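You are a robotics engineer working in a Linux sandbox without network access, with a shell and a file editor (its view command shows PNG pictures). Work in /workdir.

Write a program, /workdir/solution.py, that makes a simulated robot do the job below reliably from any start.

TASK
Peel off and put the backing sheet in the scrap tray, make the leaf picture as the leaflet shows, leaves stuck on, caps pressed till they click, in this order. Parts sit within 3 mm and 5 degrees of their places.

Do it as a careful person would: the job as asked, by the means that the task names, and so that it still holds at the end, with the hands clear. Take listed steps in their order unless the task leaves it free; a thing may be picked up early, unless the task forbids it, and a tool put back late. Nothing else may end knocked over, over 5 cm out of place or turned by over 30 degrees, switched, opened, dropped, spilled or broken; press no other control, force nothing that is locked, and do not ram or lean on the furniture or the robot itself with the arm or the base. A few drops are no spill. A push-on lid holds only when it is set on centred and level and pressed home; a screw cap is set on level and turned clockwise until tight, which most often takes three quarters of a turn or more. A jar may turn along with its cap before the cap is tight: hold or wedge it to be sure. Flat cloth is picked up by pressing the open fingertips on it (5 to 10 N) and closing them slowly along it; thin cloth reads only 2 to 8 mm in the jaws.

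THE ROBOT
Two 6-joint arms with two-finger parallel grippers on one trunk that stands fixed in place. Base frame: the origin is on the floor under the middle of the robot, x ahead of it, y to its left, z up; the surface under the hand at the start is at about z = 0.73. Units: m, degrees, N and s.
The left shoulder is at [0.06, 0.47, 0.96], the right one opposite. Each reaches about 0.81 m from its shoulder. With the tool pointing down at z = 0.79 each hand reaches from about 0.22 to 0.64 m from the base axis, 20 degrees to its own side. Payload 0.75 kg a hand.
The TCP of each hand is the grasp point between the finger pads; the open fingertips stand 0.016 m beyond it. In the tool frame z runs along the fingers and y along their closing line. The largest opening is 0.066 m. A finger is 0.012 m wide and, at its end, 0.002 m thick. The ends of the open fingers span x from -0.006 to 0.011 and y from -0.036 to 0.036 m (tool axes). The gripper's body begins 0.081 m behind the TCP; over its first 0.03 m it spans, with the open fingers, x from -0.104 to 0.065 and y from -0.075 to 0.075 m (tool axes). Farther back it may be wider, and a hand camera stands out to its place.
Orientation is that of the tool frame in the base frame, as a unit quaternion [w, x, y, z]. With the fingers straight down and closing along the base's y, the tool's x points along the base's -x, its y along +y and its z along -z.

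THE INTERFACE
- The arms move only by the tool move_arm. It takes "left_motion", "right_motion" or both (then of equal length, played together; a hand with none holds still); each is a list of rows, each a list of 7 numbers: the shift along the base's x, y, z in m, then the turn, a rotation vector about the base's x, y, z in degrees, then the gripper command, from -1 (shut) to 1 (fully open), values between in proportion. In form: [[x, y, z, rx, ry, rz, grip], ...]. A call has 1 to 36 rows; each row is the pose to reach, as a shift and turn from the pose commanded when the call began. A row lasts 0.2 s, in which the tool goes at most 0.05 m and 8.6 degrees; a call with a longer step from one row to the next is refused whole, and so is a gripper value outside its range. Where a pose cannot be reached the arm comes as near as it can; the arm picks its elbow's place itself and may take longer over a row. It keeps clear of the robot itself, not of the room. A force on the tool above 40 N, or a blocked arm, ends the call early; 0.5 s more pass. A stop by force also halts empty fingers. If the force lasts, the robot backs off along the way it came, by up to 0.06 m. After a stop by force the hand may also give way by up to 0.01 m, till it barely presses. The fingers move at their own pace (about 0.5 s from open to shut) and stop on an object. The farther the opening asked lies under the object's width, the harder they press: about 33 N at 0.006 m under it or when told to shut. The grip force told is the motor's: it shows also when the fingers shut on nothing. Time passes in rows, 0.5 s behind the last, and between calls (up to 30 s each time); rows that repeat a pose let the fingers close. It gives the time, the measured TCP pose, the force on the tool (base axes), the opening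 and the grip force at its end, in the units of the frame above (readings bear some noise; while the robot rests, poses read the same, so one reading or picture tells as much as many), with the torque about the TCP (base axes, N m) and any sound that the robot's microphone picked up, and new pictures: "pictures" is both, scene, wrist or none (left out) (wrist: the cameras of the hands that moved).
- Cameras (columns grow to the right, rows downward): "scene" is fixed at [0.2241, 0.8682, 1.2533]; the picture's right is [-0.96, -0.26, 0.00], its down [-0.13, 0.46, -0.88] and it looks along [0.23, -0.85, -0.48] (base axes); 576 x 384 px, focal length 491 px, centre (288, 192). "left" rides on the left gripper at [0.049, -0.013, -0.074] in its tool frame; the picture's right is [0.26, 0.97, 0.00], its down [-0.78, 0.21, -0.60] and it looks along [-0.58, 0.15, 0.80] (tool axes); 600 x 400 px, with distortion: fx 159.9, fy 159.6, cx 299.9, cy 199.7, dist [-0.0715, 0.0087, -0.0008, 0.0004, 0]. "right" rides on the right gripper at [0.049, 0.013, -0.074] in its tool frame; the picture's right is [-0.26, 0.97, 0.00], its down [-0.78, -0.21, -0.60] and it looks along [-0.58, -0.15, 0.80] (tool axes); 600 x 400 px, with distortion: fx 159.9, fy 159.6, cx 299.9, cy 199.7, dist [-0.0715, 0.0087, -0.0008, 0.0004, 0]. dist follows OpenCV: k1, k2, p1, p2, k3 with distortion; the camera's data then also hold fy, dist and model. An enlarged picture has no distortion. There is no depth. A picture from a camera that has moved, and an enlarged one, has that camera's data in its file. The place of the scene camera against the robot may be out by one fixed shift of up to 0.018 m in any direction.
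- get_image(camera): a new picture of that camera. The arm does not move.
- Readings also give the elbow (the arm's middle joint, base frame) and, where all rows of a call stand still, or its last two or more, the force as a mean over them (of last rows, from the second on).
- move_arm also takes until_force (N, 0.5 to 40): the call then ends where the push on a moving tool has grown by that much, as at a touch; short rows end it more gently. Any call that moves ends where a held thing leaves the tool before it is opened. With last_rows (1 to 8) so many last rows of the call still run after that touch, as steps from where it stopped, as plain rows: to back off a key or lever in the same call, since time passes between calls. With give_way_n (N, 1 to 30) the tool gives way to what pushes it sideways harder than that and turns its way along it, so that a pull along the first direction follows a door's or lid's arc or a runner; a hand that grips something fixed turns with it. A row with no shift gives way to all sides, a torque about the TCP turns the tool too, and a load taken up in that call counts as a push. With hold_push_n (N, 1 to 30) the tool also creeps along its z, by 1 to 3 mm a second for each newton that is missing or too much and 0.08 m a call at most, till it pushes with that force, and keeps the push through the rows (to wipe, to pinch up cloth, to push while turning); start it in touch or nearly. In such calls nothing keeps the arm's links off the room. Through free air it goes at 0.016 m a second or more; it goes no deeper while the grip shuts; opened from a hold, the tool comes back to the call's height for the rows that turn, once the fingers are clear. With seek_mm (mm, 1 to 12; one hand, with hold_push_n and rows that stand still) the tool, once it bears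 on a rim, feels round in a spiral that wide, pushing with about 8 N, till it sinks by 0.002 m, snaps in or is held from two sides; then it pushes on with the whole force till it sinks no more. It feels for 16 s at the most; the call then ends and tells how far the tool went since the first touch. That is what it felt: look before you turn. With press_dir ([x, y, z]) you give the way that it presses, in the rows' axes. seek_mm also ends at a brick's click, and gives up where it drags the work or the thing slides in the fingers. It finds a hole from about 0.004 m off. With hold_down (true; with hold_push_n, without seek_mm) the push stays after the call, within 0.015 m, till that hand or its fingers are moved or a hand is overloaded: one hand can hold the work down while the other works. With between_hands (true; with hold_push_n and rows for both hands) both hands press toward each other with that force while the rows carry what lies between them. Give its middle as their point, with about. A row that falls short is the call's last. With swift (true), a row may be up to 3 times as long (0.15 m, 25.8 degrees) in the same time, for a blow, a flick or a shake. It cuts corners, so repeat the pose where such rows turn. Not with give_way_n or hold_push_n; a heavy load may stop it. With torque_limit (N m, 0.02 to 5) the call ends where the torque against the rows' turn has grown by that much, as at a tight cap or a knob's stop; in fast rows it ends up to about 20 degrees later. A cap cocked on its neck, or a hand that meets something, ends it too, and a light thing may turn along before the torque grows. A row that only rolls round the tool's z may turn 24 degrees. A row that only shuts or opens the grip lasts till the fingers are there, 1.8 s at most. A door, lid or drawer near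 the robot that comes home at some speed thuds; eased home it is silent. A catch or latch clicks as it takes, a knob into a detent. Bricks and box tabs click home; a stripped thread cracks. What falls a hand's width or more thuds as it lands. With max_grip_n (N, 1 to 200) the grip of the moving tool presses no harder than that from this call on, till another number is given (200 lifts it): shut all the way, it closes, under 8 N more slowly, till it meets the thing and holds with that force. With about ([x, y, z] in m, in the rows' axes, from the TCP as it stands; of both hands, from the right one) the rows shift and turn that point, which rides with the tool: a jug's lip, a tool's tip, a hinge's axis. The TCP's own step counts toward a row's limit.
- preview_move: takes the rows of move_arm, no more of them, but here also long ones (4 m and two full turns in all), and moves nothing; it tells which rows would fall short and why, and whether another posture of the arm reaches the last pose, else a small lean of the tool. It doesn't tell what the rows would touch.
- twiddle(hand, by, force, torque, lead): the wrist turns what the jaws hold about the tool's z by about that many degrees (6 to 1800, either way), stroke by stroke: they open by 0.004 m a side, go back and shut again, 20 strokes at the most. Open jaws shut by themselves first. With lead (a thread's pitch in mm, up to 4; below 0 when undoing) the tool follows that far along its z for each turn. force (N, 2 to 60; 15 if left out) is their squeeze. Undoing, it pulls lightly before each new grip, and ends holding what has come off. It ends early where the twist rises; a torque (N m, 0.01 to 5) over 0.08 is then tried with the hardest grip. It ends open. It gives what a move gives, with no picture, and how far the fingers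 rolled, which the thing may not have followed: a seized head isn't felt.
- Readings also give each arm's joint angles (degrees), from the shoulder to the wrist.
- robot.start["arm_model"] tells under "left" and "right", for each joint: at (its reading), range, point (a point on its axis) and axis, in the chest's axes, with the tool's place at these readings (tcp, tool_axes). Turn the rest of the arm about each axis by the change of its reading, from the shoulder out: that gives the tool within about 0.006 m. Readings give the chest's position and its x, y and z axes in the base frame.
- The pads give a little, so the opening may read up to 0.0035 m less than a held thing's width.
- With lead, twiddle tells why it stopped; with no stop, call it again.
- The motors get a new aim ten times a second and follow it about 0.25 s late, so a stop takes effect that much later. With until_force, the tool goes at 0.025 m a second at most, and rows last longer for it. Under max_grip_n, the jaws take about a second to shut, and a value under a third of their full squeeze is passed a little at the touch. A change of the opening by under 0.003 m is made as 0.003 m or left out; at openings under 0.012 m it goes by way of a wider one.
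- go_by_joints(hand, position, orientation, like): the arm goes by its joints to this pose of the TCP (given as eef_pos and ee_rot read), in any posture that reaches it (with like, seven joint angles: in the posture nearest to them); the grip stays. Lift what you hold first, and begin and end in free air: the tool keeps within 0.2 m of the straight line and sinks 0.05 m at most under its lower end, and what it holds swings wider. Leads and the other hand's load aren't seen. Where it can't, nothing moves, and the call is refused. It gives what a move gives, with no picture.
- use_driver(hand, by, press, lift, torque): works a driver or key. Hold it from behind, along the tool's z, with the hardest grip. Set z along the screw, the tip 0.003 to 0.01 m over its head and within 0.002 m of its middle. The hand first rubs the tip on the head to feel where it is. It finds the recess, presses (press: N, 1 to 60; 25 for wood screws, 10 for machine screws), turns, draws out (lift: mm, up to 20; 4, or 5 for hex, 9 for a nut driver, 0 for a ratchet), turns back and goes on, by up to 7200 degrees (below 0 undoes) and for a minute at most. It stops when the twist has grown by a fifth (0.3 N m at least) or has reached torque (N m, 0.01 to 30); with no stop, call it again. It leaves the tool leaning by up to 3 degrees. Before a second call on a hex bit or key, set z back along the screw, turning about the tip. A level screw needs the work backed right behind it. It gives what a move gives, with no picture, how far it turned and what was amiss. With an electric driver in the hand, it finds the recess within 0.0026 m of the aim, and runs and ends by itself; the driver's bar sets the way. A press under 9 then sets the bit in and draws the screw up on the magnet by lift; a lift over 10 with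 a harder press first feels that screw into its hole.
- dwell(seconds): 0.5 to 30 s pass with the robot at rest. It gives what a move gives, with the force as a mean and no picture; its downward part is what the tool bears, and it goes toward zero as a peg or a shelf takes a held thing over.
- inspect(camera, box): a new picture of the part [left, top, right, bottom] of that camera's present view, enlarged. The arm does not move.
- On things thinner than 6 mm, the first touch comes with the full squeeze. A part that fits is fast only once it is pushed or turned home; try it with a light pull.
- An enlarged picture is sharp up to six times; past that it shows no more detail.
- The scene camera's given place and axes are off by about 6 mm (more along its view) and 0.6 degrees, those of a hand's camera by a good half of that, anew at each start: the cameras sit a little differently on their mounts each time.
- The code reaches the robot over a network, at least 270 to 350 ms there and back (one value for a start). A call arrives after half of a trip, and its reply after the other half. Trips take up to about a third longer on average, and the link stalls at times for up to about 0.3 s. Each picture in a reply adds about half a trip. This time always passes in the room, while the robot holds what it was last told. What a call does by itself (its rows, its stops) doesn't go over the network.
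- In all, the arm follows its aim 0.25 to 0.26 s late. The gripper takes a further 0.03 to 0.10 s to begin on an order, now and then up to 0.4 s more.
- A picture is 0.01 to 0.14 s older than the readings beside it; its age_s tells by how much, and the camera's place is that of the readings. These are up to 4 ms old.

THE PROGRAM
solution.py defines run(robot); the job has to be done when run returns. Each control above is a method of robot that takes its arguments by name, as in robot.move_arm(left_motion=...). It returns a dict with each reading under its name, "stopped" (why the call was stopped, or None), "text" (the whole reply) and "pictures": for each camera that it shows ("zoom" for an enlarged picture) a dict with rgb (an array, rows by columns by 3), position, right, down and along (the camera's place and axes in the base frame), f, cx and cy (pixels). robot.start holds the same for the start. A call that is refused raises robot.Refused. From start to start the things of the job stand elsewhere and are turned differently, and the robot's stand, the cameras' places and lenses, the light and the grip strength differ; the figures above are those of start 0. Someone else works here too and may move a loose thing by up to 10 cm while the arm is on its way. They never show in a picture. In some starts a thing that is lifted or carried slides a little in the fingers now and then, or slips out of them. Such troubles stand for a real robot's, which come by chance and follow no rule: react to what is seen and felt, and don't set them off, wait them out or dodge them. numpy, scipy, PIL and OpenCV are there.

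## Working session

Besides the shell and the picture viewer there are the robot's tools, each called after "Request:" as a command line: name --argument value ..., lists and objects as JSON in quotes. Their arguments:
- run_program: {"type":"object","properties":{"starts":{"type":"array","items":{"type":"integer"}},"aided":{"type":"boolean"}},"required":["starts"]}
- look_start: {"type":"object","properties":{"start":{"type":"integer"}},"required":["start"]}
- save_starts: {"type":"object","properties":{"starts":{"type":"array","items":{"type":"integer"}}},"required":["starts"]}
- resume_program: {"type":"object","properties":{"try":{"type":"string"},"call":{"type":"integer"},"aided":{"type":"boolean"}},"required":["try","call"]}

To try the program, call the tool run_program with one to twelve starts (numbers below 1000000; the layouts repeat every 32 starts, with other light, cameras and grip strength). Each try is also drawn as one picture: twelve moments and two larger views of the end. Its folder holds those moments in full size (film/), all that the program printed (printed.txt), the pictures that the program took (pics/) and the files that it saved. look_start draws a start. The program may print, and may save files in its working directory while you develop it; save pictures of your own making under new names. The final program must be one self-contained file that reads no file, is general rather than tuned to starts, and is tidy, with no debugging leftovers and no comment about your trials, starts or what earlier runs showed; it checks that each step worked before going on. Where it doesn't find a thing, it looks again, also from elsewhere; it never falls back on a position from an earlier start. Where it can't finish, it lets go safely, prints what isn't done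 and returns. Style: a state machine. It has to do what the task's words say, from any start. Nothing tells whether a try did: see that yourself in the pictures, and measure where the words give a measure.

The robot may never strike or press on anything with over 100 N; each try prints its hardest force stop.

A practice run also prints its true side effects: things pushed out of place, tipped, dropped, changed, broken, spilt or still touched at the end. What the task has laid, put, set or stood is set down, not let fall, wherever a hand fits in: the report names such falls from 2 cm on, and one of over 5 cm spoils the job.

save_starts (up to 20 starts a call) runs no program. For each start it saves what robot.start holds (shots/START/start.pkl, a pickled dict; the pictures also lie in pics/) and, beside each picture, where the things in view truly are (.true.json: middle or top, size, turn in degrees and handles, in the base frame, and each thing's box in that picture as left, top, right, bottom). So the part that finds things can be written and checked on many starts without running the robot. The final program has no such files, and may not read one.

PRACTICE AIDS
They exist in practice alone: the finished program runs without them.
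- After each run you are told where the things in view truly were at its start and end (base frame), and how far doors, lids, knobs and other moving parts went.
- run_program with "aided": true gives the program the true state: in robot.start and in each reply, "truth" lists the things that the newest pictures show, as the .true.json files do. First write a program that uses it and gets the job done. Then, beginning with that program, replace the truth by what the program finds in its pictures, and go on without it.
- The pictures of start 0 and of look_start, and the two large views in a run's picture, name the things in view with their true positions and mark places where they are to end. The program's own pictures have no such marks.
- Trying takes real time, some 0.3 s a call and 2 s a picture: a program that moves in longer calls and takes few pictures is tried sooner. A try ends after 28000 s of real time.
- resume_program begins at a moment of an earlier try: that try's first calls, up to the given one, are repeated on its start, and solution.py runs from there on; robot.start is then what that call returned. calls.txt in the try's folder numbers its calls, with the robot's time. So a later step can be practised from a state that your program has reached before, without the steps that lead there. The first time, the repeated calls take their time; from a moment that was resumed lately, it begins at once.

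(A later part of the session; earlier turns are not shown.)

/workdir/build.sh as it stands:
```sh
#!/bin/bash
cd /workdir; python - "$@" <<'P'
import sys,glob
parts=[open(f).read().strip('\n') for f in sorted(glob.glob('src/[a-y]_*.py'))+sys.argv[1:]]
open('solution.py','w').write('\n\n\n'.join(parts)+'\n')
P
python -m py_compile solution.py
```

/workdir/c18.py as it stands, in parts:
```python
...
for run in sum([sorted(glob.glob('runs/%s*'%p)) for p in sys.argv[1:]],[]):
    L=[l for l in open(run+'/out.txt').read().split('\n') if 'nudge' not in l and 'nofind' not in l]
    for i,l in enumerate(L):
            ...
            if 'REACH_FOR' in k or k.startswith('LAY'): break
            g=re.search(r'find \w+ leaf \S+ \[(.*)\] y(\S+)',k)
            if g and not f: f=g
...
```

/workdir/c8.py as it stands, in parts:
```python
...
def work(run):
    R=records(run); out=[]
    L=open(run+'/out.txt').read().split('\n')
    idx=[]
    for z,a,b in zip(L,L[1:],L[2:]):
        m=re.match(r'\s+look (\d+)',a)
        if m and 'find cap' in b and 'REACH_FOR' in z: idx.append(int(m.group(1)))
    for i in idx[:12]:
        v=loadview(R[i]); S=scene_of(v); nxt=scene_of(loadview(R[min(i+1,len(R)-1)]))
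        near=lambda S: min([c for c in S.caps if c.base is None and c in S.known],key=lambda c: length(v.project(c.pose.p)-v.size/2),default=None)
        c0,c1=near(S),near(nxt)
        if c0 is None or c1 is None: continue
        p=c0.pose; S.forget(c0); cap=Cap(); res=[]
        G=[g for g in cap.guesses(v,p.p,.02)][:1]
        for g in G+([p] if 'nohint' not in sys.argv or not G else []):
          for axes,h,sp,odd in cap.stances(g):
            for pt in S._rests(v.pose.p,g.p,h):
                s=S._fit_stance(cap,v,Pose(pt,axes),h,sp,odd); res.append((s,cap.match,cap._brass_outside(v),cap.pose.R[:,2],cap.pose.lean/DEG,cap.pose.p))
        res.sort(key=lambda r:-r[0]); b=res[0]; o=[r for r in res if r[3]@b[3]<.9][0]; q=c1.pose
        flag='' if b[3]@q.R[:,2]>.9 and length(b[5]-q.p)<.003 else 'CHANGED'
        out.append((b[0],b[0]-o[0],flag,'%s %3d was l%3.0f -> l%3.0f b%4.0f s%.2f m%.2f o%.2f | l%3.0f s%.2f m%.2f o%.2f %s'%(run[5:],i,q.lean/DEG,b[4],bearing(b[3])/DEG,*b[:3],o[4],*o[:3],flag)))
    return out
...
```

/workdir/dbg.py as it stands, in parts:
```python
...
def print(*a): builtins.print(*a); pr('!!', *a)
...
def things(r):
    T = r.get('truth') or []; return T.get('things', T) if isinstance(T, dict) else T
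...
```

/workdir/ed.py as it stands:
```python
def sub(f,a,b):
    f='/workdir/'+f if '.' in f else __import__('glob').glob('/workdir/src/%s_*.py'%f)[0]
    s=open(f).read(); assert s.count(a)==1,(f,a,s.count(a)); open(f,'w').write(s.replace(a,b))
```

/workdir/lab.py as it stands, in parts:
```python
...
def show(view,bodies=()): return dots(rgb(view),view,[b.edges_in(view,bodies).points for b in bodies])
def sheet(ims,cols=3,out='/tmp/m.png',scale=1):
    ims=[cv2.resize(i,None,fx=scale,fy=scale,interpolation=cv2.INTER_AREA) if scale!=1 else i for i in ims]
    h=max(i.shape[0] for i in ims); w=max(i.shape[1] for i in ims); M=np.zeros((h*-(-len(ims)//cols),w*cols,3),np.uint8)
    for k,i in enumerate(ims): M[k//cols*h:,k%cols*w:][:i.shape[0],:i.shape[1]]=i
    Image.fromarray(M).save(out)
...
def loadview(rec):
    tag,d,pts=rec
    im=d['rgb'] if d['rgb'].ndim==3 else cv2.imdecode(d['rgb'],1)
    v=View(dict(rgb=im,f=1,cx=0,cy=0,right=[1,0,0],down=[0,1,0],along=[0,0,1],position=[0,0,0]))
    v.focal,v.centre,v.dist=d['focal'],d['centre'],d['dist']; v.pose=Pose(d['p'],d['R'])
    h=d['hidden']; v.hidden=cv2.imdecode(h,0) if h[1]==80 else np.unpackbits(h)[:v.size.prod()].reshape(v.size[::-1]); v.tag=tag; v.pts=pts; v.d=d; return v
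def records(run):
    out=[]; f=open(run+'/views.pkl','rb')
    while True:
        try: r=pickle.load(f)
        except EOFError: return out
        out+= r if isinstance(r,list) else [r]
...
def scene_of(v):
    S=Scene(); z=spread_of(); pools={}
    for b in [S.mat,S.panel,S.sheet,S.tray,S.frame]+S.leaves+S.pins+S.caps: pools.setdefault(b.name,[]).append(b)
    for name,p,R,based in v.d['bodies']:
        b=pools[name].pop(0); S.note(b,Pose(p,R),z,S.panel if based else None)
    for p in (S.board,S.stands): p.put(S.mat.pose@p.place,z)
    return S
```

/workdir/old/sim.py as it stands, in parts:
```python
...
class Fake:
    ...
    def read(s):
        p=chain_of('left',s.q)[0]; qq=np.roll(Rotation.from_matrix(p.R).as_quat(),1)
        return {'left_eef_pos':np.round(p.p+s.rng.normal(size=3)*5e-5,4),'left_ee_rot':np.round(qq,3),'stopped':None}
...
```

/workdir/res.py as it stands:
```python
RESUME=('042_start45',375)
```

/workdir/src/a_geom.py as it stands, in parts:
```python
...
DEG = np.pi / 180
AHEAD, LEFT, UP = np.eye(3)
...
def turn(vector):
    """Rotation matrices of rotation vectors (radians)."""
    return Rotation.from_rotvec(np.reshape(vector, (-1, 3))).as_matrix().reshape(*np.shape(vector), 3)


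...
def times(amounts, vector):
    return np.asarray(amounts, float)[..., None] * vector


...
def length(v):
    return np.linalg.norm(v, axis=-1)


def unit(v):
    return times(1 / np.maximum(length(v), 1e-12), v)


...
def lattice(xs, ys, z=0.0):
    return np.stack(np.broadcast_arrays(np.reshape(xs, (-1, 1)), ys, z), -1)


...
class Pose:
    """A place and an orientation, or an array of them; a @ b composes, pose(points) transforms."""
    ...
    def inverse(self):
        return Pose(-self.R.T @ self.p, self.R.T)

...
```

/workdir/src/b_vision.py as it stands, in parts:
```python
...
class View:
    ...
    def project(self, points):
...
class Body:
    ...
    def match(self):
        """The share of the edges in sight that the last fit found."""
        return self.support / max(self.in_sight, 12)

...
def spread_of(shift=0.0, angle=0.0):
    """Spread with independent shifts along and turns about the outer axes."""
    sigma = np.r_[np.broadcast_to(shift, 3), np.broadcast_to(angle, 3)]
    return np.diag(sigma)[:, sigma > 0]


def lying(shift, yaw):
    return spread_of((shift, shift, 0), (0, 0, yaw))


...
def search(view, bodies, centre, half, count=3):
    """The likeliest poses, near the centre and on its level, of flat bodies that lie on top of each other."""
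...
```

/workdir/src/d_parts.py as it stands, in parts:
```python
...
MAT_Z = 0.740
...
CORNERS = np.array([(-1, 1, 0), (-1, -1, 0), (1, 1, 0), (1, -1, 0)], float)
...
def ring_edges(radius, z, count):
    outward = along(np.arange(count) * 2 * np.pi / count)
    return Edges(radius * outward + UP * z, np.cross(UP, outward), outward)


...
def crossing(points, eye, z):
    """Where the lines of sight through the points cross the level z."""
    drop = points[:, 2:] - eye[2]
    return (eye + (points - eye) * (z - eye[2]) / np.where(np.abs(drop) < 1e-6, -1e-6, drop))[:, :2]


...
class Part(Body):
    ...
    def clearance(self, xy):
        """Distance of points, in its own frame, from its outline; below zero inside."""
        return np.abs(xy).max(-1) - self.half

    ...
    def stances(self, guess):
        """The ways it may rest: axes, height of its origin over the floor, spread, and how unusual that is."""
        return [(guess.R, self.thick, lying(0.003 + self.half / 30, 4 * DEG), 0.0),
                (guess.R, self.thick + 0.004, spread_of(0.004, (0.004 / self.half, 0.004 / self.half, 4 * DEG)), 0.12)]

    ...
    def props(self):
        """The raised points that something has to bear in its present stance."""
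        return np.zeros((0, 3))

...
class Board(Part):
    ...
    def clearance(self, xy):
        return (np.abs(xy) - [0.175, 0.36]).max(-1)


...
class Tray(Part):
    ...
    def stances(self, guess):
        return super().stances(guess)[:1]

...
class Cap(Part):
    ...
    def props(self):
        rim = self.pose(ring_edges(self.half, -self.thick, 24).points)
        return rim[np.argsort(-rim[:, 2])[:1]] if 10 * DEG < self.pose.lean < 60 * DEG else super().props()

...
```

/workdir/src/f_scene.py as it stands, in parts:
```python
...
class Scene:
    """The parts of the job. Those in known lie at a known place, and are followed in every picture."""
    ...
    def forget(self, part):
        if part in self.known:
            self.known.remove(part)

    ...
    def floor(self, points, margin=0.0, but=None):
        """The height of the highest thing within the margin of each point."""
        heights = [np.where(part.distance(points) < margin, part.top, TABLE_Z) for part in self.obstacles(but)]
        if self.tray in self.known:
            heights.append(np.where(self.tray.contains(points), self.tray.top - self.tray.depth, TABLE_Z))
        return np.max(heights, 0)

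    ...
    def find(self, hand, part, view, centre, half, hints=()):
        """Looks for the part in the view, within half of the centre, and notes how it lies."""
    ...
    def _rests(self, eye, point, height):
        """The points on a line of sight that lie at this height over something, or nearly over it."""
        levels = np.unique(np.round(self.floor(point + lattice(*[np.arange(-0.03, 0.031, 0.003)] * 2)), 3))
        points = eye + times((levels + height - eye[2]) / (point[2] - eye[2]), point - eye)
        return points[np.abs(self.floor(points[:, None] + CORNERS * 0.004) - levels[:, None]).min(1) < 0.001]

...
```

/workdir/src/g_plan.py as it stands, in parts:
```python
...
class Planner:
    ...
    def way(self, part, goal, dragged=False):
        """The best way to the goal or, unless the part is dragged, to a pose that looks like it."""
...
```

```bash
cd /workdir; python - <<'P'
from ed import sub
sub('a', "from scipy.spatial.transform import Rotation", "from scipy.optimize import linprog\nfrom scipy.spatial.transform import Rotation")
sub('d', '''        return [(guess.R, self.thick, lying(0.003 + self.half / 30, 4 * DEG), 0.0),
''', '''        return [(turn(UP * guess.yaw), self.thick, lying(0.003 + self.half / 30, 4 * DEG), 0.0),
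''')
sub('d', '''    def props(self):
        """The raised points that something has to bear in its present stance."""
        return np.zeros((0, 3))
''', '''    @property
    def underside(self):
        run = np.arange(-self.half, self.half, 0.003)
        points = lattice(run, run, -self.thick)
        return points[self.clearance(points[..., :2]) < -0.001]

    def misfit(self, floor, level):
        """How badly its stance on this level suits the heights of the floor: it can't reach into it, or float."""
        points = self.pose(self.underside)
        rise = floor(points) - points[:, 2]
        return min(3 * np.mean(rise > 0.0025), 0.4) + 0.1 * (rise.max() < -0.002)
''')
sub('d', '''    def props(self):
        rim = self.pose(ring_edges(self.half, -self.thick, 24).points)
        return rim[np.argsort(-rim[:, 2])[:1]] if 10 * DEG < self.pose.lean < 60 * DEG else super().props()
''', '''    def misfit(self, floor, level):
        """It can't reach into something higher, overhang an edge, or lean on nothing."""
        rise = floor(self.pose.p + CORNERS * 0.004) - level
        rim = self.pose(ring_edges(self.half, -self.thick, 24).points)
        unborne = 10 * DEG < self.pose.lean < 60 * DEG and floor(rim[rim[:, 2].argmax()], 0.004) < level + 0.003
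        return np.mean(0.4 * (rise > 0.002) + 0.1 * (rise < -0.002)) + 0.25 * unborne
''')
sub('f', '''            trials = [partial(self._fit_stance, part, close, Pose(point, axes), height, spread, oddness)
                      for seed in seeds for axes, height, spread, oddness in part.stances(seed)
                      for point in self._rests(eye, seed.p, height)]
''', '''            trials = [partial(self._fit_stance, part, close, Pose(point, axes), height, spread, oddness)
                      for seed in seeds for axes, height, spread, oddness in part.stances(seed)
                      for point in self._rests(eye, seed.p, height)]
            if part in (self.frame, *self.leaves):
                spread = spread_of((0.003, 0.003, 0), (2 * DEG, 2 * DEG, 4 * DEG))
                trials += [partial(self._fit_stance, part, close, pose, 0, spread, 0.05)
                           for pose in self._leanings(part, eye, guess)]
''')
sub('f', '''    def _fit_stance(self, part, view, pose, height, spread, oddness):
        """The part may seem a little nearer or farther than it is; if it lies flat, it ends at its true height.

        It scores less where it would reach into something higher, overhang an edge, or lean on nothing."""
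''', '''    def _leanings(self, part, eye, guess):
        """The poses on a line of sight in which a flat part lies across other things.

        It rests on the lowest plane that clears them all; near an edge it may tip either way."""
        poses = {}
        for lever in (0 * UP, *CORNERS * 0.003):
            pose = guess
            for _ in range(3):
                points = pose(part.underside)
                terms = np.c_[(points - pose.p)[:, :2], np.ones(len(points))]
                plane = linprog(lever + UP, -terms, -self.floor(points), bounds=(None, None)).x
                normal, z = unit(UP - plane * [1, 1, 0]), plane[2] + part.thick
                pose = Pose((*crossing(guess.p[None], eye, z)[0], z), turn(np.cross(UP, normal)) @ turn(UP * guess.yaw))
            if z > MAT_Z + part.thick + 0.002 and (pose.lean > 2 * DEG or part is self.frame):
                poses[tuple(np.round(normal * 10))] = pose
        return poses.values()

    def _fit_stance(self, part, view, pose, height, spread, oddness):
        """The part may seem a little nearer or farther than it is; where its height is given, it ends at that."""
''')
sub('f', '''        rise = self.floor(part.pose.p + CORNERS * 0.004) - (pose.p[2] - height)
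        unborne = sum(self.floor(prop, 0.004) < pose.p[2] - height + 0.003 for prop in part.props())
        return score - np.mean(0.4 * (rise > 0.002) + 0.1 * (rise < -0.002)) - 0.25 * unborne
''', '''        return score - part.misfit(self.floor, pose.p[2] - height)
''')
P
cat > c20.py <<'P'
import sys,re
from lab import *
import multiprocessing as mp
class NoHand:
    def __init__(s,v): s.v=v
    def zoom(s,p): return s.v
def work(a):
    run,only=a; R=records(run); out=[]; L=open(run+'/out.txt').read().split('\n'); i=None
    for l in L:
        m=re.match(r'\s+look (\d+)',l)
        if m: i=int(m.group(1))
        m=re.match(r'\s+(no)?find ((?:\w+) leaf|frame) (.*)',l)
        if not m or i is None or (only and m.group(2)!=only): continue
        if m.group(1) and not only: continue
        v=loadview(R[i]); S=scene_of(v); part=[p for p in S.leaves+[S.frame] if p.name==m.group(2)][0]
        hints=[part.pose] if part in S.known else []
        if m.group(1): 
            c=np.r_[crossing((v.pose.p+v.pose.R[:,2])[None],v.pose.p,.745)[0],.745]; old=None
        else:
            old=np.array(re.search(r'\[(.*)\]',l).group(1).split(),float); c=S.mat.pose(old*1e-3); ol=float(re.search(r' l(\d+)',l).group(1))
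            if part is S.frame and not hints: v=loadview(R[i-1])
        t0=time.time(); ok=S.find(NoHand(v),part,v,c,.03 if old is not None else .1,hints); 
        p=S.mat.pose.inverse()@part.pose if ok else None
        same=ok and old is not None and length(p.p*1e3-old)<2.5 and abs(p.lean/DEG-ol)<3
        out.append((same and not only,'%s %d %s: was %s | now %s %.1fs'%(run[5:],i,part.name,m.group(3)[:44],'%.2f %s y%.0f l%.0f'%(part.match,(p.p*1e3).round(),p.yaw/DEG,p.lean/DEG) if ok else None,time.time()-t0)))
    return out
only=sys.argv[2] if len(sys.argv)>2 else None
with mp.Pool(2) as P: A=sum(P.map(work,[(r,only) for r in sorted(glob.glob('runs/'+sys.argv[1]+'*'))]),[])
for s,t in A:
    if not s: print(t)
print(len(A),'finds')
P
python c20.py 047_start160 "green leaf"; grep -l "find red leaf 0.61/99" runs/04*/out.txt
```

```text
047_start160 4 green leaf: was  4.0s | now None 1.1s
047_start160 6 green leaf: was  11.7s | now None 1.0s
047_start160 11 green leaf: was 0.69/95 [-170.  135.   13.] y15 l0 2.8s | now 0.69 [-170.  135.   13.] y15 l0 0.4s
047_start160 44 green leaf: was 0.70/100 [-170.  135.   13.] y15 l0 0.6s | now 0.71 [-170.  135.   13.] y15 l0 0.8s
047_start160 50 green leaf: was  2.3s | now None 1.2s
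047_start160 52 green leaf: was  2.9s | now None 0.7s
047_start160 54 green leaf: was 0.78/94 [-135.   94.    8.] y-6 l20 5.4s | now 0.73 [-134.   94.   11.] y-6 l19 0.5s
047_start160 56 green leaf: was  4.0s | now None 2.4s
047_start160 58 green leaf: was  2.6s | now None 1.7s
047_start160 60 green leaf: was 0.59/105 [-134.   94.   11.] y-7 l16 7.7s | now None 0.8s
047_start160 62 green leaf: was 0.46/64 [-132.   94.    5.] y-6 l0 1.0s | now None 1.4s
047_start160 68 green leaf: was  5.1s | now None 1.0s
047_start160 70 green leaf: was  12.5s | now None 1.2s
047_start160 74 green leaf: was 0.56/107 [-134.   93.   12.] y-9 l13 8.8s | now None 0.9s
047_start160 78 green leaf: was 0.44/60 [-132.   92.    5.] y-8 l0 1.4s | now None 2.1s
047_start160 82 green leaf: was  6.8s | now None 1.3s
047_start160 84 green leaf: was 0.60/105 [-134.   92.   10.] y-10 l15 7.8s | now None 0.8s
047_start160 86 green leaf: was 0.47/109 [-132.   92.    5.] y-9 l15 0.7s | now 0.48 [-134.   92.   10.] y-8 l14 0.5s
047_start160 96 green leaf: was 0.58/109 [-162.  264.    5.] y63 l0 1.5s | now 0.58 [-162.  264.    5.] y63 l0 0.5s
047_start160 98 green leaf: was 0.72/98 [-162.  265.    5.] y63 l0 1.1s | now 0.71 [-162.  265.    5.] y63 l0 0.8s
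20 finds
runs/045_start120/out.txt
```

```bash
cd /workdir; cat > c21.py <<'P'
import sys
from lab import *
run=glob.glob('runs/'+sys.argv[1])[0]; R=records(run); ims=[]
name=sys.argv[2]; c0=np.array(eval(sys.argv[4]))*1e-3
for i in eval(sys.argv[3]):
    v=loadview(R[i]); S=scene_of(v); part=[p for p in S.leaves+[S.frame] if p.name.startswith(name)][0]
    hints=[part.pose] if part in S.known else []; S.forget(part); c=S.mat.pose(c0)
    f0=Scene._fit_stance; res=[]
    def f1(self,part,view,pose,h,sp,odd):
        s=f0(self,part,view,pose,h,sp,odd); a,p=S.mat.pose.inverse()@pose,S.mat.pose.inverse()@part.pose
        print('   odd%.2f %s y%.0f l%.0f -> %s y%.0f l%.0f match %.2f misfit %.2f score %.2f'%(odd,(a.p*1e3).round(),a.yaw/DEG,a.lean/DEG,(p.p*1e3).round(),p.yaw/DEG,p.lean/DEG,part.match,part.misfit(S.floor,0),s)); res.append((s,part.pose)); return s
    Scene._fit_stance=f1; print(i)
    class H: zoom=lambda s,p:v
    S.find(H(),part,v,c,.03,hints); Scene._fit_stance=f0
    if res: part.pose=max(res,key=lambda r:r[0])[1]
    u=v.project(c).astype(int); k=int(.045*v.focal[0]/length(c-v.pose.p)); im=np.pad(show(v,[part] if res else []),((k,k),(k,k),(0,0)))[u[1]:u[1]+2*k,u[0]:u[0]+2*k]; ims.append(cv2.resize(im,(500,500)))
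sheet(ims,3)
P
python c21.py 047_start160 green "[54,56,60,62,78,84]" "[-134,93,10]"
```

```text
54
   odd0.00 [-133.   94.    5.] y-7 l0 -> [-133.   92.    5.] y-11 l0 match 0.44 misfit 0.40 score 0.04
   odd0.00 [-131.   94.   12.] y-7 l0 -> [-131.   93.   12.] y-7 l0 match 0.31 misfit 0.00 score 0.31
   odd0.12 [-132.   94.    9.] y-7 l0 -> [-135.   94.    9.] y-6 l19 match 0.71 misfit 0.17 score 0.41
   odd0.12 [-129.   94.   16.] y-7 l0 -> [-132.   94.   14.] y-6 l14 match 0.47 misfit 0.10 score 0.25
   odd0.05 [-131.   94.   11.] y-7 l15 -> [-134.   94.   11.] y-6 l19 match 0.72 misfit 0.00 score 0.67
56
   odd0.00 [-132.   93.    5.] y-7 l0 -> [-132.   93.    5.] y-6 l0 match 0.40 misfit 0.40 score -0.00
   odd0.12 [-135.   93.    9.] y-7 l0 -> [-134.   93.   11.] y-5 l13 match 0.46 misfit 0.00 score 0.34
   odd0.00 [-131.   94.    5.] y-6 l0 -> [-132.   93.    5.] y-6 l0 match 0.40 misfit 0.40 score -0.00
   odd0.12 [-133.   94.    9.] y-6 l20 -> [-134.   93.   10.] y-6 l18 match 0.47 misfit 0.00 score 0.35
   odd0.05 [-135.   93.   10.] y-8 l14 -> [-134.   93.   10.] y-5 l14 match 0.47 misfit 0.00 score 0.42
   odd0.00 [-135.   95.    5.] y3 l0 -> [-133.   95.    5.] y-2 l0 match 0.27 misfit 0.40 score -0.13
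   odd0.12 [-137.   95.    9.] y3 l0 -> [-134.   93.   12.] y-3 l10 match 0.43 misfit 0.00 score 0.31
   odd0.00 [-131.   94.    5.] y-6 l0 -> [-132.   93.    5.] y-6 l0 match 0.40 misfit 0.40 score -0.00
   odd0.12 [-133.   94.    9.] y-6 l20 -> [-134.   93.   10.] y-6 l18 match 0.47 misfit 0.00 score 0.35
   odd0.05 [-137.   95.   10.] y3 l12 -> [-135.   93.   10.] y-1 l12 match 0.25 misfit 0.00 score 0.20
   odd0.00 [-130.   92.    5.] y-57 l0 -> [-130.   93.    5.] y-57 l0 match 0.16 misfit 0.40 score -0.24
   odd0.12 [-132.   92.    9.] y-57 l0 -> [-128.   89.   10.] y-57 l3 match 0.17 misfit 0.40 score -0.35
   odd0.00 [-131.   94.    5.] y-6 l0 -> [-132.   93.    5.] y-6 l0 match 0.40 misfit 0.40 score -0.00
   odd0.12 [-133.   94.    9.] y-6 l20 -> [-134.   93.   10.] y-6 l18 match 0.47 misfit 0.00 score 0.35
   odd0.05 [-133.   92.   10.] y-58 l17 -> [-136.   90.   10.] y-58 l17 match 0.17 misfit 0.00 score 0.12
   odd0.00 [-131.   94.    5.] y-6 l0 -> [-132.   93.    5.] y-6 l0 match 0.40 misfit 0.40 score -0.00
   odd0.12 [-133.   94.    9.] y-6 l20 -> [-134.   93.   10.] y-6 l18 match 0.47 misfit 0.00 score 0.35
   odd0.05 [-134.   93.   10.] y-6 l13 -> [-134.   93.   10.] y-5 l14 match 0.45 misfit 0.00 score 0.40
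60
   odd0.00 [-133.   95.    5.] y-7 l0 -> [-135.   94.    5.] y-9 l0 match 0.41 misfit 0.40 score 0.01
   odd0.12 [-136.   97.    9.] y-7 l0 -> [-136.   94.   11.] y-11 l5 match 0.30 misfit 0.00 score 0.18
   odd0.05 [-136.   97.   10.] y-7 l13 -> [-136.   95.   10.] y-10 l13 match 0.26 misfit 0.00 score 0.21
   odd0.00 [-127.   90.    5.] y-67 l0 -> [-127.   94.    5.] y-67 l0 match 0.18 misfit 0.40 score -0.22
   odd0.00 [-131.   93.   12.] y-67 l0 -> [-130.   97.   12.] y-67 l0 match 0.11 misfit 0.00 score 0.11
   odd0.12 [-129.   92.    9.] y-67 l0 -> [-127.   90.   10.] y-67 l7 match 0.23 misfit 0.40 score -0.29
   odd0.05 [-130.   92.   11.] y-68 l18 -> [-128.   93.   11.] y-69 l18 match 0.13 misfit 0.00 score 0.08
   odd0.00 [-134.   93.    5.] y3 l0 -> [-134.   93.    5.] y-1 l0 match 0.31 misfit 0.40 score -0.09
   odd0.12 [-137.   94.    9.] y3 l0 -> [-136.   94.   10.] y1 l0 match 0.23 misfit 0.00 score 0.11
   odd0.05 [-137.   95.   10.] y3 l12 -> [-135.   96.   10.] y-3 l12 match 0.29 misfit 0.00 score 0.24
62
   odd0.00 [-133.   94.    5.] y-7 l0 -> [-132.   94.    5.] y-6 l0 match 0.31 misfit 0.40 score -0.09
   odd0.12 [-134.   94.    9.] y-7 l0 -> [-134.   94.   10.] y-5 l9 match 0.34 misfit 0.00 score 0.22
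   odd0.00 [-132.   94.    5.] y-7 l0 -> [-132.   93.    5.] y-6 l0 match 0.32 misfit 0.40 score -0.08
   odd0.12 [-134.   94.    9.] y-7 l17 -> [-135.   94.   11.] y-7 l21 match 0.46 misfit 0.06 score 0.28
   odd0.05 [-135.   94.   10.] y-8 l14 -> [-134.   94.   10.] y-6 l15 match 0.39 misfit 0.00 score 0.34
   odd0.00 [-133.   92.    5.] y-52 l0 -> [-133.   91.    5.] y-52 l0 match 0.16 misfit 0.40 score -0.24
   odd0.12 [-134.   92.    9.] y-52 l0 -> [-133.   92.    7.] y-52 l4 match 0.12 misfit 0.40 score -0.40
   odd0.00 [-132.   94.    5.] y-7 l0 -> [-132.   93.    5.] y-6 l0 match 0.32 misfit 0.40 score -0.08
   odd0.12 [-134.   94.    9.] y-7 l17 -> [-135.   94.   11.] y-7 l21 match 0.46 misfit 0.06 score 0.28
   odd0.05 [-135.   92.   10.] y-53 l16 -> [-133.   92.   10.] y-55 l16 match 0.10 misfit 0.00 score 0.05
   odd0.00 [-128.   96.    5.] y3 l0 -> [-132.   94.    5.] y-1 l0 match 0.28 misfit 0.40 score -0.12
   odd0.00 [-130.   95.   12.] y3 l0 -> [-133.   93.   12.] y-1 l0 match 0.32 misfit 0.00 score 0.32
   odd0.12 [-129.   95.    9.] y3 l0 -> [-133.   94.   11.] y-1 l2 match 0.32 misfit 0.00 score 0.20
   odd0.12 [-132.   95.   16.] y3 l0 -> [-133.   93.   15.] y-0 l3 match 0.29 misfit 0.00 score 0.17
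   odd0.00 [-132.   94.    5.] y-7 l0 -> [-132.   93.    5.] y-6 l0 match 0.32 misfit 0.40 score -0.08
   odd0.12 [-134.   94.    9.] y-7 l17 -> [-135.   94.   11.] y-7 l21 match 0.46 misfit 0.06 score 0.28
   odd0.05 [-130.   95.   11.] y3 l15 -> [-134.   94.   11.] y-4 l15 match 0.36 misfit 0.00 score 0.31
   odd0.00 [-132.   94.    5.] y-7 l0 -> [-132.   93.    5.] y-6 l0 match 0.32 misfit 0.40 score -0.08
   odd0.12 [-134.   94.    9.] y-7 l17 -> [-135.   94.   11.] y-7 l21 match 0.46 misfit 0.06 score 0.28
   odd0.05 [-134.   94.   10.] y-7 l13 -> [-134.   94.   10.] y-6 l14 match 0.40 misfit 0.00 score 0.35
78
   odd0.00 [-132.   93.    5.] y-7 l0 -> [-132.   92.    5.] y-8 l0 match 0.45 misfit 0.40 score 0.05
   odd0.12 [-135.   93.    9.] y-7 l0 -> [-133.   92.    9.] y-8 l10 match 0.33 misfit 0.00 score 0.21
   odd0.00 [-130.   93.    5.] y-9 l0 -> [-132.   92.    5.] y-8 l0 match 0.45 misfit 0.40 score 0.05
   odd0.12 [-132.   92.    9.] y-9 l16 -> [-133.   92.   10.] y-9 l17 match 0.36 misfit 0.00 score 0.24
   odd0.05 [-135.   93.   10.] y-7 l12 -> [-133.   92.   10.] y-8 l13 match 0.35 misfit 0.00 score 0.30
   odd0.00 [-134.   90.    5.] y-57 l0 -> [-134.   89.    5.] y-58 l0 match 0.21 misfit 0.40 score -0.19
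   odd0.12 [-137.   90.    9.] y-57 l0 -> [-135.   89.    9.] y-57 l2 match 0.18 misfit 0.13 score -0.07
   odd0.00 [-130.   93.    5.] y-9 l0 -> [-132.   92.    5.] y-8 l0 match 0.45 misfit 0.40 score 0.05
   odd0.12 [-132.   92.    9.] y-9 l16 -> [-133.   92.   10.] y-9 l17 match 0.36 misfit 0.00 score 0.24
   odd0.05 [-137.   90.    9.] y-58 l13 -> [-135.   89.    9.] y-60 l13 match 0.14 misfit 0.00 score 0.09
   odd0.00 [-134.   95.    5.] y38 l0 -> [-134.   98.    5.] y37 l0 match 0.20 misfit 0.40 score -0.20
   odd0.12 [-137.   95.    9.] y38 l0 -> [-137.   95.    9.] y37 l2 match 0.19 misfit 0.40 score -0.33
   odd0.00 [-130.   93.    5.] y-9 l0 -> [-132.   92.    5.] y-8 l0 match 0.45 misfit 0.40 score 0.05
   odd0.12 [-132.   92.    9.] y-9 l16 -> [-133.   92.   10.] y-9 l17 match 0.36 misfit 0.00 score 0.24
   odd0.05 [-137.   95.   10.] y38 l11 -> [-138.   95.   10.] y37 l11 match 0.15 misfit 0.00 score 0.10
   odd0.00 [-130.   93.    5.] y-9 l0 -> [-132.   92.    5.] y-8 l0 match 0.45 misfit 0.40 score 0.05
   odd0.12 [-132.   92.    9.] y-9 l16 -> [-133.   92.   10.] y-9 l17 match 0.36 misfit 0.00 score 0.24
   odd0.05 [-133.   92.   10.] y-9 l13 -> [-133.   92.   10.] y-8 l14 match 0.35 misfit 0.00 score 0.30
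84
   odd0.00 [-133.   94.    5.] y-7 l0 -> [-133.   93.    5.] y-7 l0 match 0.38 misfit 0.40 score -0.02
   odd0.12 [-136.   95.    9.] y-7 l0 -> [-135.   94.   11.] y-9 l15 match 0.42 misfit 0.00 score 0.30
   odd0.05 [-136.   96.   10.] y-7 l12 -> [-136.   93.   10.] y-11 l12 match 0.29 misfit 0.00 score 0.24
   odd0.00 [-126.   89.    5.] y-67 l0 -> [-127.   92.    5.] y-67 l0 match 0.17 misfit 0.40 score -0.23
   odd0.12 [-128.   91.    9.] y-67 l0 -> [-128.   94.    7.] y-68 l4 match 0.15 misfit 0.40 score -0.37
   odd0.05 [-129.   91.   11.] y-68 l16 -> [-129.   90.   11.] y-68 l17 match 0.15 misfit 0.00 score 0.10
   odd0.00 [-135.   94.    5.] y23 l0 -> [-135.   90.    5.] y26 l0 match 0.17 misfit 0.40 score -0.23
   odd0.12 [-137.   95.    9.] y23 l0 -> [-136.   93.   10.] y21 l8 match 0.24 misfit 0.40 score -0.28
   odd0.05 [-137.   96.   10.] y23 l11 -> [-138.   96.   10.] y22 l10 match 0.15 misfit 0.00 score 0.10
   odd0.05 [-137.   96.   10.] y23 l12 -> [-138.   96.   10.] y21 l12 match 0.16 misfit 0.00 score 0.11
```

View /tmp/m.png

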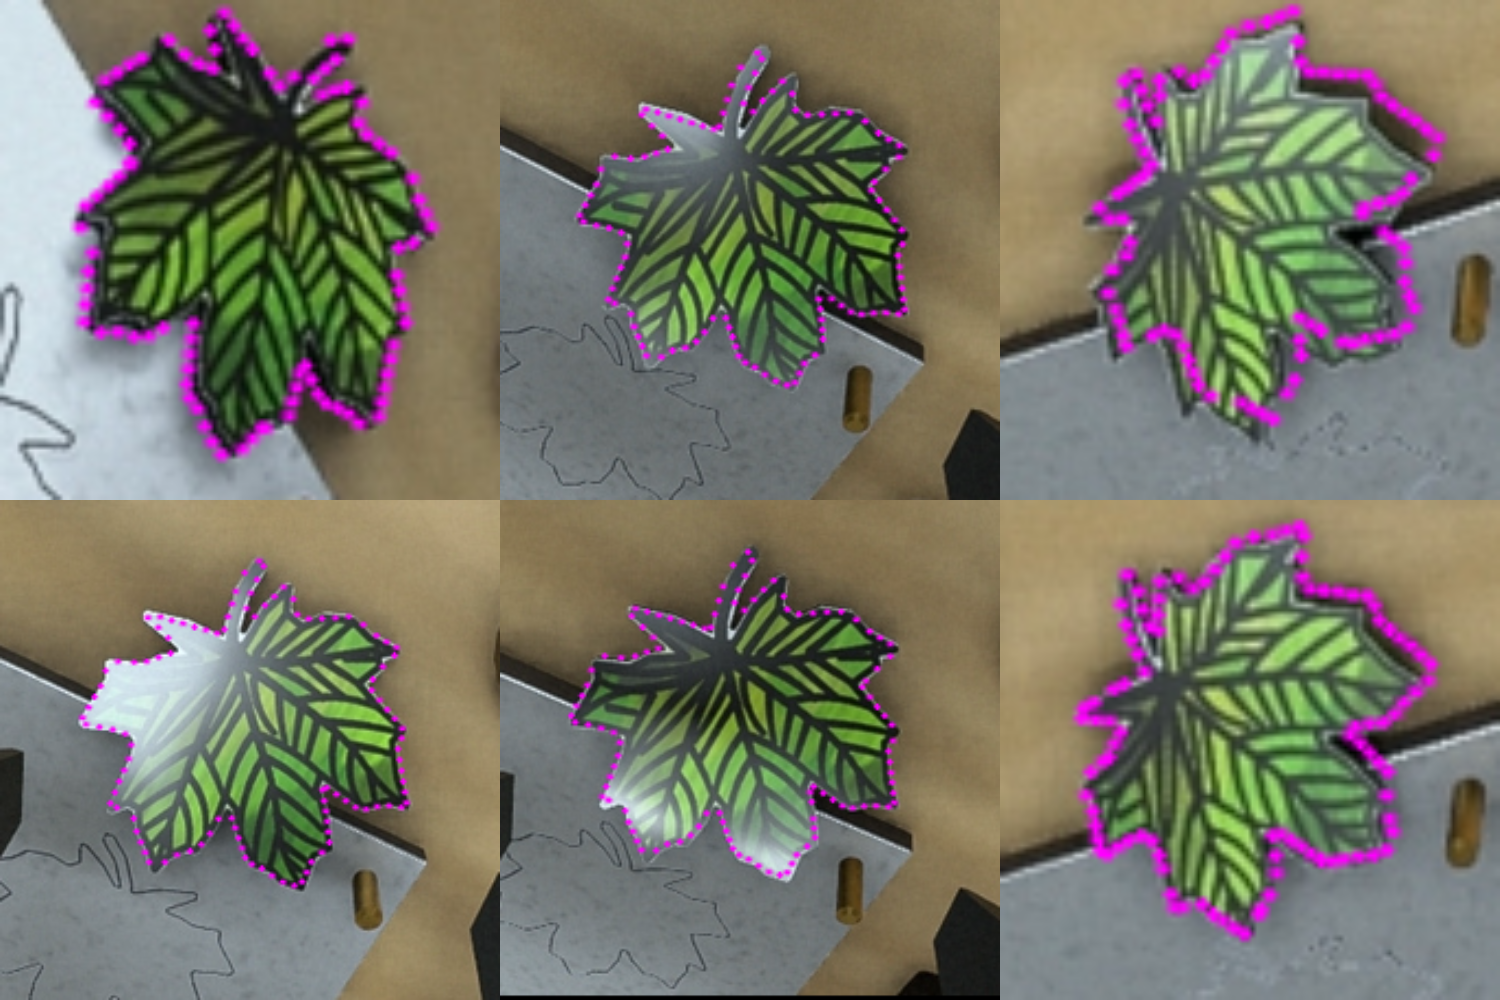

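```bash
cd /workdir; python - <<'P'
from ed import sub
sub('d', '''    def guesses(self, view, centre, half):
        return [guess for guess in super().guesses''', '''    @property
    def underside(self):
        """It is thinner toward its rim."""
        points = super().underside
        return points + times((length(points[:, :2]) > self.half / 2) * (self.thick - self.wall), UP)

    def guesses(self, view, centre, half):
        return [guess for guess in super().guesses''')
sub('f', '''            seeds = [guess] + [hint for hint in hints if 0.002 < length(hint.p - guess.p) < 0.012]
            trials = [partial(self._fit_stance, part, close, Pose(point, axes), height, spread, oddness)
                      for seed in seeds for axes, height, spread, oddness in part.stances(seed)
                      for point in self._rests(eye, seed.p, height)]
            if part in (self.frame, *self.leaves):
                spread = spread_of((0.003, 0.003, 0), (2 * DEG, 2 * DEG, 4 * DEG))
                trials += [partial(self._fit_stance, part, close, pose, 0, spread, 0.05)
                           for pose in self._leanings(part, eye, guess)]
''', '''            trials = [partial(self._fit_stance, part, close, *stance) for stance in self._stances(part, eye, guess, hints)]
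''')
sub('f', '''    def _taken(self''', '''    def _stances(self, part, eye, guess, hints):
        """The ways in which the part may rest where it seems to show. A lean that was seen before counts as likely."""
        for seed in [guess] + [hint for hint in hints if 0.002 < length(hint.p - guess.p) < 0.012]:
            for axes, height, spread, oddness in part.stances(seed):
                yield from ((Pose(point, axes), height, spread, oddness) for point in self._rests(eye, seed.p, height))
        if part in (self.frame, *self.leaves):
            spread = spread_of((0.003, 0.003, 0), (3 * DEG, 3 * DEG, 4 * DEG))
            yield from ((pose, 0, spread, 0.05) for pose in self._leanings(part, eye, guess))
            yield from ((hint, 0, spread / 2, -0.1) for hint in hints if hint.lean > 3 * DEG)

    def _taken(self''')
P
python c21.py 047_start160 green "[54,56,60,62,78,84,86]" "[-134,93,10]" | awk '/odd/{ if ($NF>0.28) print; next}{print}'; python c20.py 045_start120 "red leaf"; grep -n -B3 -A12 "find red leaf 0.61/99" runs/045_start120/out.txt | cut -c1-180
```

```text
54
   odd0.00 [-131.   94.   12.] y-7 l0 -> [-131.   93.   12.] y-7 l0 match 0.31 misfit 0.00 score 0.31
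   odd0.12 [-132.   94.    9.] y-7 l0 -> [-135.   94.    9.] y-6 l19 match 0.71 misfit 0.00 score 0.59
   odd0.05 [-131.   94.   11.] y-7 l14 -> [-134.   94.   11.] y-6 l20 match 0.77 misfit 0.00 score 0.72
56
   odd0.12 [-135.   93.    9.] y-7 l0 -> [-134.   93.   11.] y-5 l13 match 0.46 misfit 0.00 score 0.34
   odd0.12 [-133.   94.    9.] y-6 l20 -> [-134.   93.   10.] y-6 l18 match 0.47 misfit 0.00 score 0.35
   odd0.05 [-135.   93.   10.] y-8 l13 -> [-134.   93.   10.] y-5 l15 match 0.47 misfit 0.00 score 0.42
   odd-0.10 [-134.   93.   11.] y-6 l20 -> [-134.   93.   11.] y-6 l20 match 0.46 misfit 0.00 score 0.56
60
62
   odd0.12 [-134.   94.    9.] y-7 l17 -> [-135.   94.   11.] y-7 l21 match 0.46 misfit 0.00 score 0.34
   odd0.05 [-135.   94.   10.] y-8 l14 -> [-134.   94.   10.] y-6 l15 match 0.40 misfit 0.00 score 0.35
   odd-0.10 [-134.   94.   10.] y-7 l17 -> [-134.   94.   10.] y-6 l18 match 0.42 misfit 0.00 score 0.52
78
   odd0.05 [-135.   93.   10.] y-7 l12 -> [-133.   92.   10.] y-8 l13 match 0.35 misfit 0.00 score 0.30
   odd-0.10 [-133.   92.   10.] y-9 l16 -> [-133.   92.   10.] y-9 l17 match 0.36 misfit 0.00 score 0.46
84
   odd0.12 [-136.   95.    9.] y-7 l0 -> [-135.   94.   11.] y-9 l15 match 0.42 misfit 0.00 score 0.30
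   odd0.05 [-136.   96.   10.] y-7 l12 -> [-134.   93.   10.] y-10 l15 match 0.51 misfit 0.00 score 0.46
86
   odd0.12 [-133.   93.    9.] y-7 l0 -> [-133.   92.   10.] y-7 l7 match 0.45 misfit 0.00 score 0.33
   odd0.12 [-134.   92.    9.] y-9 l17 -> [-134.   92.   10.] y-9 l19 match 0.52 misfit 0.00 score 0.40
   odd0.05 [-134.   93.   10.] y-7 l12 -> [-133.   92.   10.] y-8 l13 match 0.47 misfit 0.00 score 0.42
   odd-0.10 [-134.   92.   10.] y-9 l17 -> [-134.   92.   10.] y-9 l17 match 0.50 misfit 0.00 score 0.60
045_start120 4 red leaf: was  3.6s | now None 0.9s
045_start120 6 red leaf: was  5.4s | now None 1.0s
045_start120 8 red leaf: was 0.62/93 [-170.   45.   13.] y-12 l0 4.6s | now 0.62 [-170.   45.   13.] y-12 l0 0.3s
045_start120 32 red leaf: was 0.56/91 [-170.   45.   13.] y-12 l0 0.4s | now 0.56 [-169.   45.   13.] y-12 l0 0.8s
045_start120 38 red leaf: was  0.9s | now None 0.9s
045_start120 40 red leaf: was 0.61/99 [-171.   26.    5.] y-40 l10 3.0s | now 0.56 [-172.   24.   10.] y-38 l17 0.2s
045_start120 42 red leaf: was 0.56/98 [-172.   25.    6.] y-40 l10 0.6s | now 0.65 [-172.   24.   10.] y-38 l18 0.5s
045_start120 52 red leaf: was 0.69/99 [-162. -263.    5.] y-81 l0 0.4s | now 0.69 [-162. -263.    5.] y-81 l0 0.3s
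045_start120 54 red leaf: was 0.71/92 [-162. -263.    5.] y-81 l0 0.2s | now 0.71 [-162. -263.    5.] y-81 l0 0.5s
9 finds
59-      look 38 r [-1.2 -0.   0.1  0.   0.3 -0. ] mat0.90/67 pan0.82/178 fra0.66/157 ora0.57/123 pur0.63/133 gre0.54/167 cap0.47/43 scr0.92/35 
60-      nofind red leaf  0.9s
61-      look 40 r [-0.6 -1.1  0.4 -0.   0.   0.3] mat0.84/119 pan0.89/216 fra0.71/198 ora0.47/108 pur0.59/152 gre0.51/113 scr0.64/94 bac0.84/92 
62:    find red leaf 0.61/99 [-171.   26.    5.] y-40 l10 3.0s
63-  REACH_FOR c114 t184.3 red leaf right cost 0.46 tilt -8>-18 head 59>18 to [-162. -264.    5.] y-81 l0
64-      look 42 r [ 0.5  0.  -1.2 -0.  -0.3  0.1] mat0.93/54 pan0.81/166 fra0.58/267 pur0.66/183 gre0.61/42 cap0.64/35 scr0.06/52 red0.57/187 
65-    find red leaf 0.56/98 [-172.   25.    6.] y-40 l10 0.6s
66-      look 44 r [ 0.6  0.2  0.3  0.  -0.1  0. ] mat0.90/51 pan0.75/144 fra0.57/264 pur0.64/143 gre0.64/37 scr0.03/44 red0.60/195 
67-      look 46 r [ 0.1 -0.8 -0.5 -0.1 -0.1  0.1] mat0.91/55 pan0.79/125 fra0.59/237 pur0.61/120 gre0.63/31 red0.64/193 
68-    picked gap 0.0551 [-0.  -0.7  0.4 -1.  -1.1 -0.5]
69-      look 48 r [ 2.3  0.2  0.5  0.1  0.1 -0.2] ora0.25/32 scr0.87/86 bac0.57/87 red0.71/89 H[ 0.5  0.2 -1.  -6.  -3.5 -1.8]
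70-      look 50 r [ 0.2  0.2  0.  -0.   0.2  0. ] cap0.50/34 scr0.43/48 bac0.87/83 red0.70/89 H[ 0.4  0.2 -0.9 -6.  -3.6 -1.9]
71-      SLOW settle
72-        start [ 0.3 -0.6 -2.  -0.1  0.1 -0.2] joints [ 25.2  34.5 105.5  -2.8  64.   10.5]
73-        nudge miss [-1.9 -0.8 -0.7 -0.3  0.6 -0.1] want [-2.  9.  0. -0. -4.  0.] got [-1.  1. -1. -1. -5.  1.] sag [-1.  6. -0. -9. -7.  3.] F [2.0, 1.0, 4.0]
74-        nudge miss [-0.6  0.  -1.  -0.1  0.2 -0.1] want [0. 9. 0. 0. 5. 0.] got [-0.  0.  1. -0.  3. -0.] sag [-1.  7. -0. -9. -7.  3.] F [-3.5, -1.4, 5.9]
```

```bash
cd /workdir; time python c20.py 047; python c20.py 046;  python c8.py 047
```

```text
047_start160 54 green leaf: was 0.78/94 [-135.   94.    8.] y-6 l20 5.4s | now 0.77 [-134.   94.   11.] y-6 l20 0.4s
047_start160 60 green leaf: was 0.59/105 [-134.   94.   11.] y-7 l16 7.7s | now None 0.7s
047_start160 62 green leaf: was 0.46/64 [-132.   94.    5.] y-6 l0 1.0s | now 0.42 [-134.   94.   10.] y-6 l18 0.5s
047_start160 74 green leaf: was 0.56/107 [-134.   93.   12.] y-9 l13 8.8s | now None 0.8s
047_start160 78 green leaf: was 0.44/60 [-132.   92.    5.] y-8 l0 1.4s | now 0.36 [-133.   92.   10.] y-9 l17 0.7s
047_start160 86 green leaf: was 0.47/109 [-132.   92.    5.] y-9 l15 0.7s | now 0.50 [-134.   92.   10.] y-9 l17 0.6s
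142 finds
142 finds
047_start166 104 was l 90 -> l 90 b 180 s0.62 m0.70 o0.00 | l 90 s0.51 m0.59 o0.00 
69 [0.66 0.74 0.8 ] [0.22 0.29 0.38]
real	0m51.827s
user	1m34.394s
sys	0m0.661s
```

```bash
cd /workdir; python - <<'P'
from ed import sub
sub('f', "            if z > MAT_Z + part.thick + 0.002 and (pose.lean > 2 * DEG or part is self.frame):", "            if pose.lean > 2 * DEG or z > self.floor(pose.p) + part.thick + 0.002:")
P
ls runs/047_start160 | head -30; echo "RESUME=('047_start160',154)" > res.py; ./build.sh res.py dbg.py; python c20.py 047_start16
```

```text
calls.txt
film
film.png
out.txt
pics
printed.txt
solution.py
state_0041.pkl
state_0076.pkl
state_0137.pkl
state_0154.pkl
state_0167.pkl
state_0188.pkl
state_0221.pkl
state_0236.pkl
state_0237.pkl
state_0363.pkl
state_0413.pkl
state_0464.pkl
state_0520.pkl
state_0569.pkl
state_0617.pkl
state_0674.pkl
state_0793.pkl
state_0827.pkl
state_0857.pkl
views.pkl
047_start160 54 green leaf: was 0.78/94 [-135.   94.    8.] y-6 l20 5.4s | now 0.77 [-134.   94.   11.] y-6 l20 0.2s
047_start160 60 green leaf: was 0.59/105 [-134.   94.   11.] y-7 l16 7.7s | now None 0.4s
047_start160 62 green leaf: was 0.46/64 [-132.   94.    5.] y-6 l0 1.0s | now 0.42 [-134.   94.   10.] y-6 l18 0.3s
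047_start160 74 green leaf: was 0.56/107 [-134.   93.   12.] y-9 l13 8.8s | now None 0.3s
047_start160 78 green leaf: was 0.44/60 [-132.   92.    5.] y-8 l0 1.4s | now 0.36 [-133.   92.   10.] y-9 l17 0.3s
047_start160 86 green leaf: was 0.47/109 [-132.   92.    5.] y-9 l15 0.7s | now 0.50 [-134.   92.   10.] y-9 l17 0.3s
65 finds
```

Request:
resume_program --try "047_start160" --call 154

```text
start 160: the program ran to its end; ended at 1002 s after 602 calls; force stops 0; side effects: none; picture: runs/048_start160/film.png
truly, at the start (base frame, m): backing sheet middle [0.56, 0.072, 0.761], turned -90.0 degrees; scrap tray top [0.56, -0.173, 0.743], turned -90.0 degrees; inked leaf middle [0.39, 0.117, 0.75], turned -102.0 degrees; inked leaf middle [0.39, 0.207, 0.75], turned -75.0 degrees; inked leaf middle [0.39, -0.063, 0.75], turned -82.0 degrees; inked leaf middle [0.39, 0.027, 0.75], turned -110.0 degrees; window frame middle [0.56, 0.322, 0.743], turned -88.0 degrees; corner cap middle [0.423, 0.286, 0.745], turned -113.0 degrees; corner cap middle [0.312, 0.375, 0.736], turned 9.0 degrees; corner cap middle [0.39, -0.188, 0.745], turned -23.0 degrees; corner cap middle [0.334, -0.277, 0.745], turned 160.0 degrees; leaf pane middle [0.496, 0.558, 0.739], turned 0.0 degrees; picture work board middle [0.5, 0.072, 0.738], turned -90.0 degrees; foil panel middle [0.56, 0.072, 0.751], turned -90.0 degrees; leaf pane middle [0.601, 0.547, 0.739], turned 144.0 degrees; scrap tray middle [0.56, -0.173, 0.749], turned -90.0 degrees
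truly, at the end (base frame, m): backing sheet middle [0.561, -0.174, 0.758], turned -90.0 degrees; scrap tray top [0.56, -0.173, 0.743], turned -90.0 degrees; inked leaf middle [0.601, 0.114, 0.749], turned -65.0 degrees; inked leaf middle [0.6, 0.032, 0.749], turned -115.0 degrees; inked leaf middle [0.52, 0.114, 0.749], turned -50.0 degrees; inked leaf middle [0.519, 0.032, 0.749], turned -124.0 degrees; window frame middle [0.561, 0.073, 0.75], turned -90.0 degrees; corner cap middle [0.644, 0.156, 0.76], turned -165.0 degrees; corner cap middle [0.478, 0.156, 0.76], turned -14.0 degrees; corner cap middle [0.477, -0.01, 0.76], turned 65.0 degrees; corner cap middle [0.643, -0.01, 0.76], turned -153.0 degrees; leaf pane middle [0.496, 0.558, 0.739], turned 0.0 degrees; leaf pane middle [0.493, 0.642, 0.739], turned -94.0 degrees; leaf pane middle [0.601, 0.547, 0.739], turned 144.0 degrees; scrap tray middle [0.56, -0.173, 0.749], turned -90.0 degrees
Setback: the left hand doesn't get where it should
The leaf picture is finished.
```

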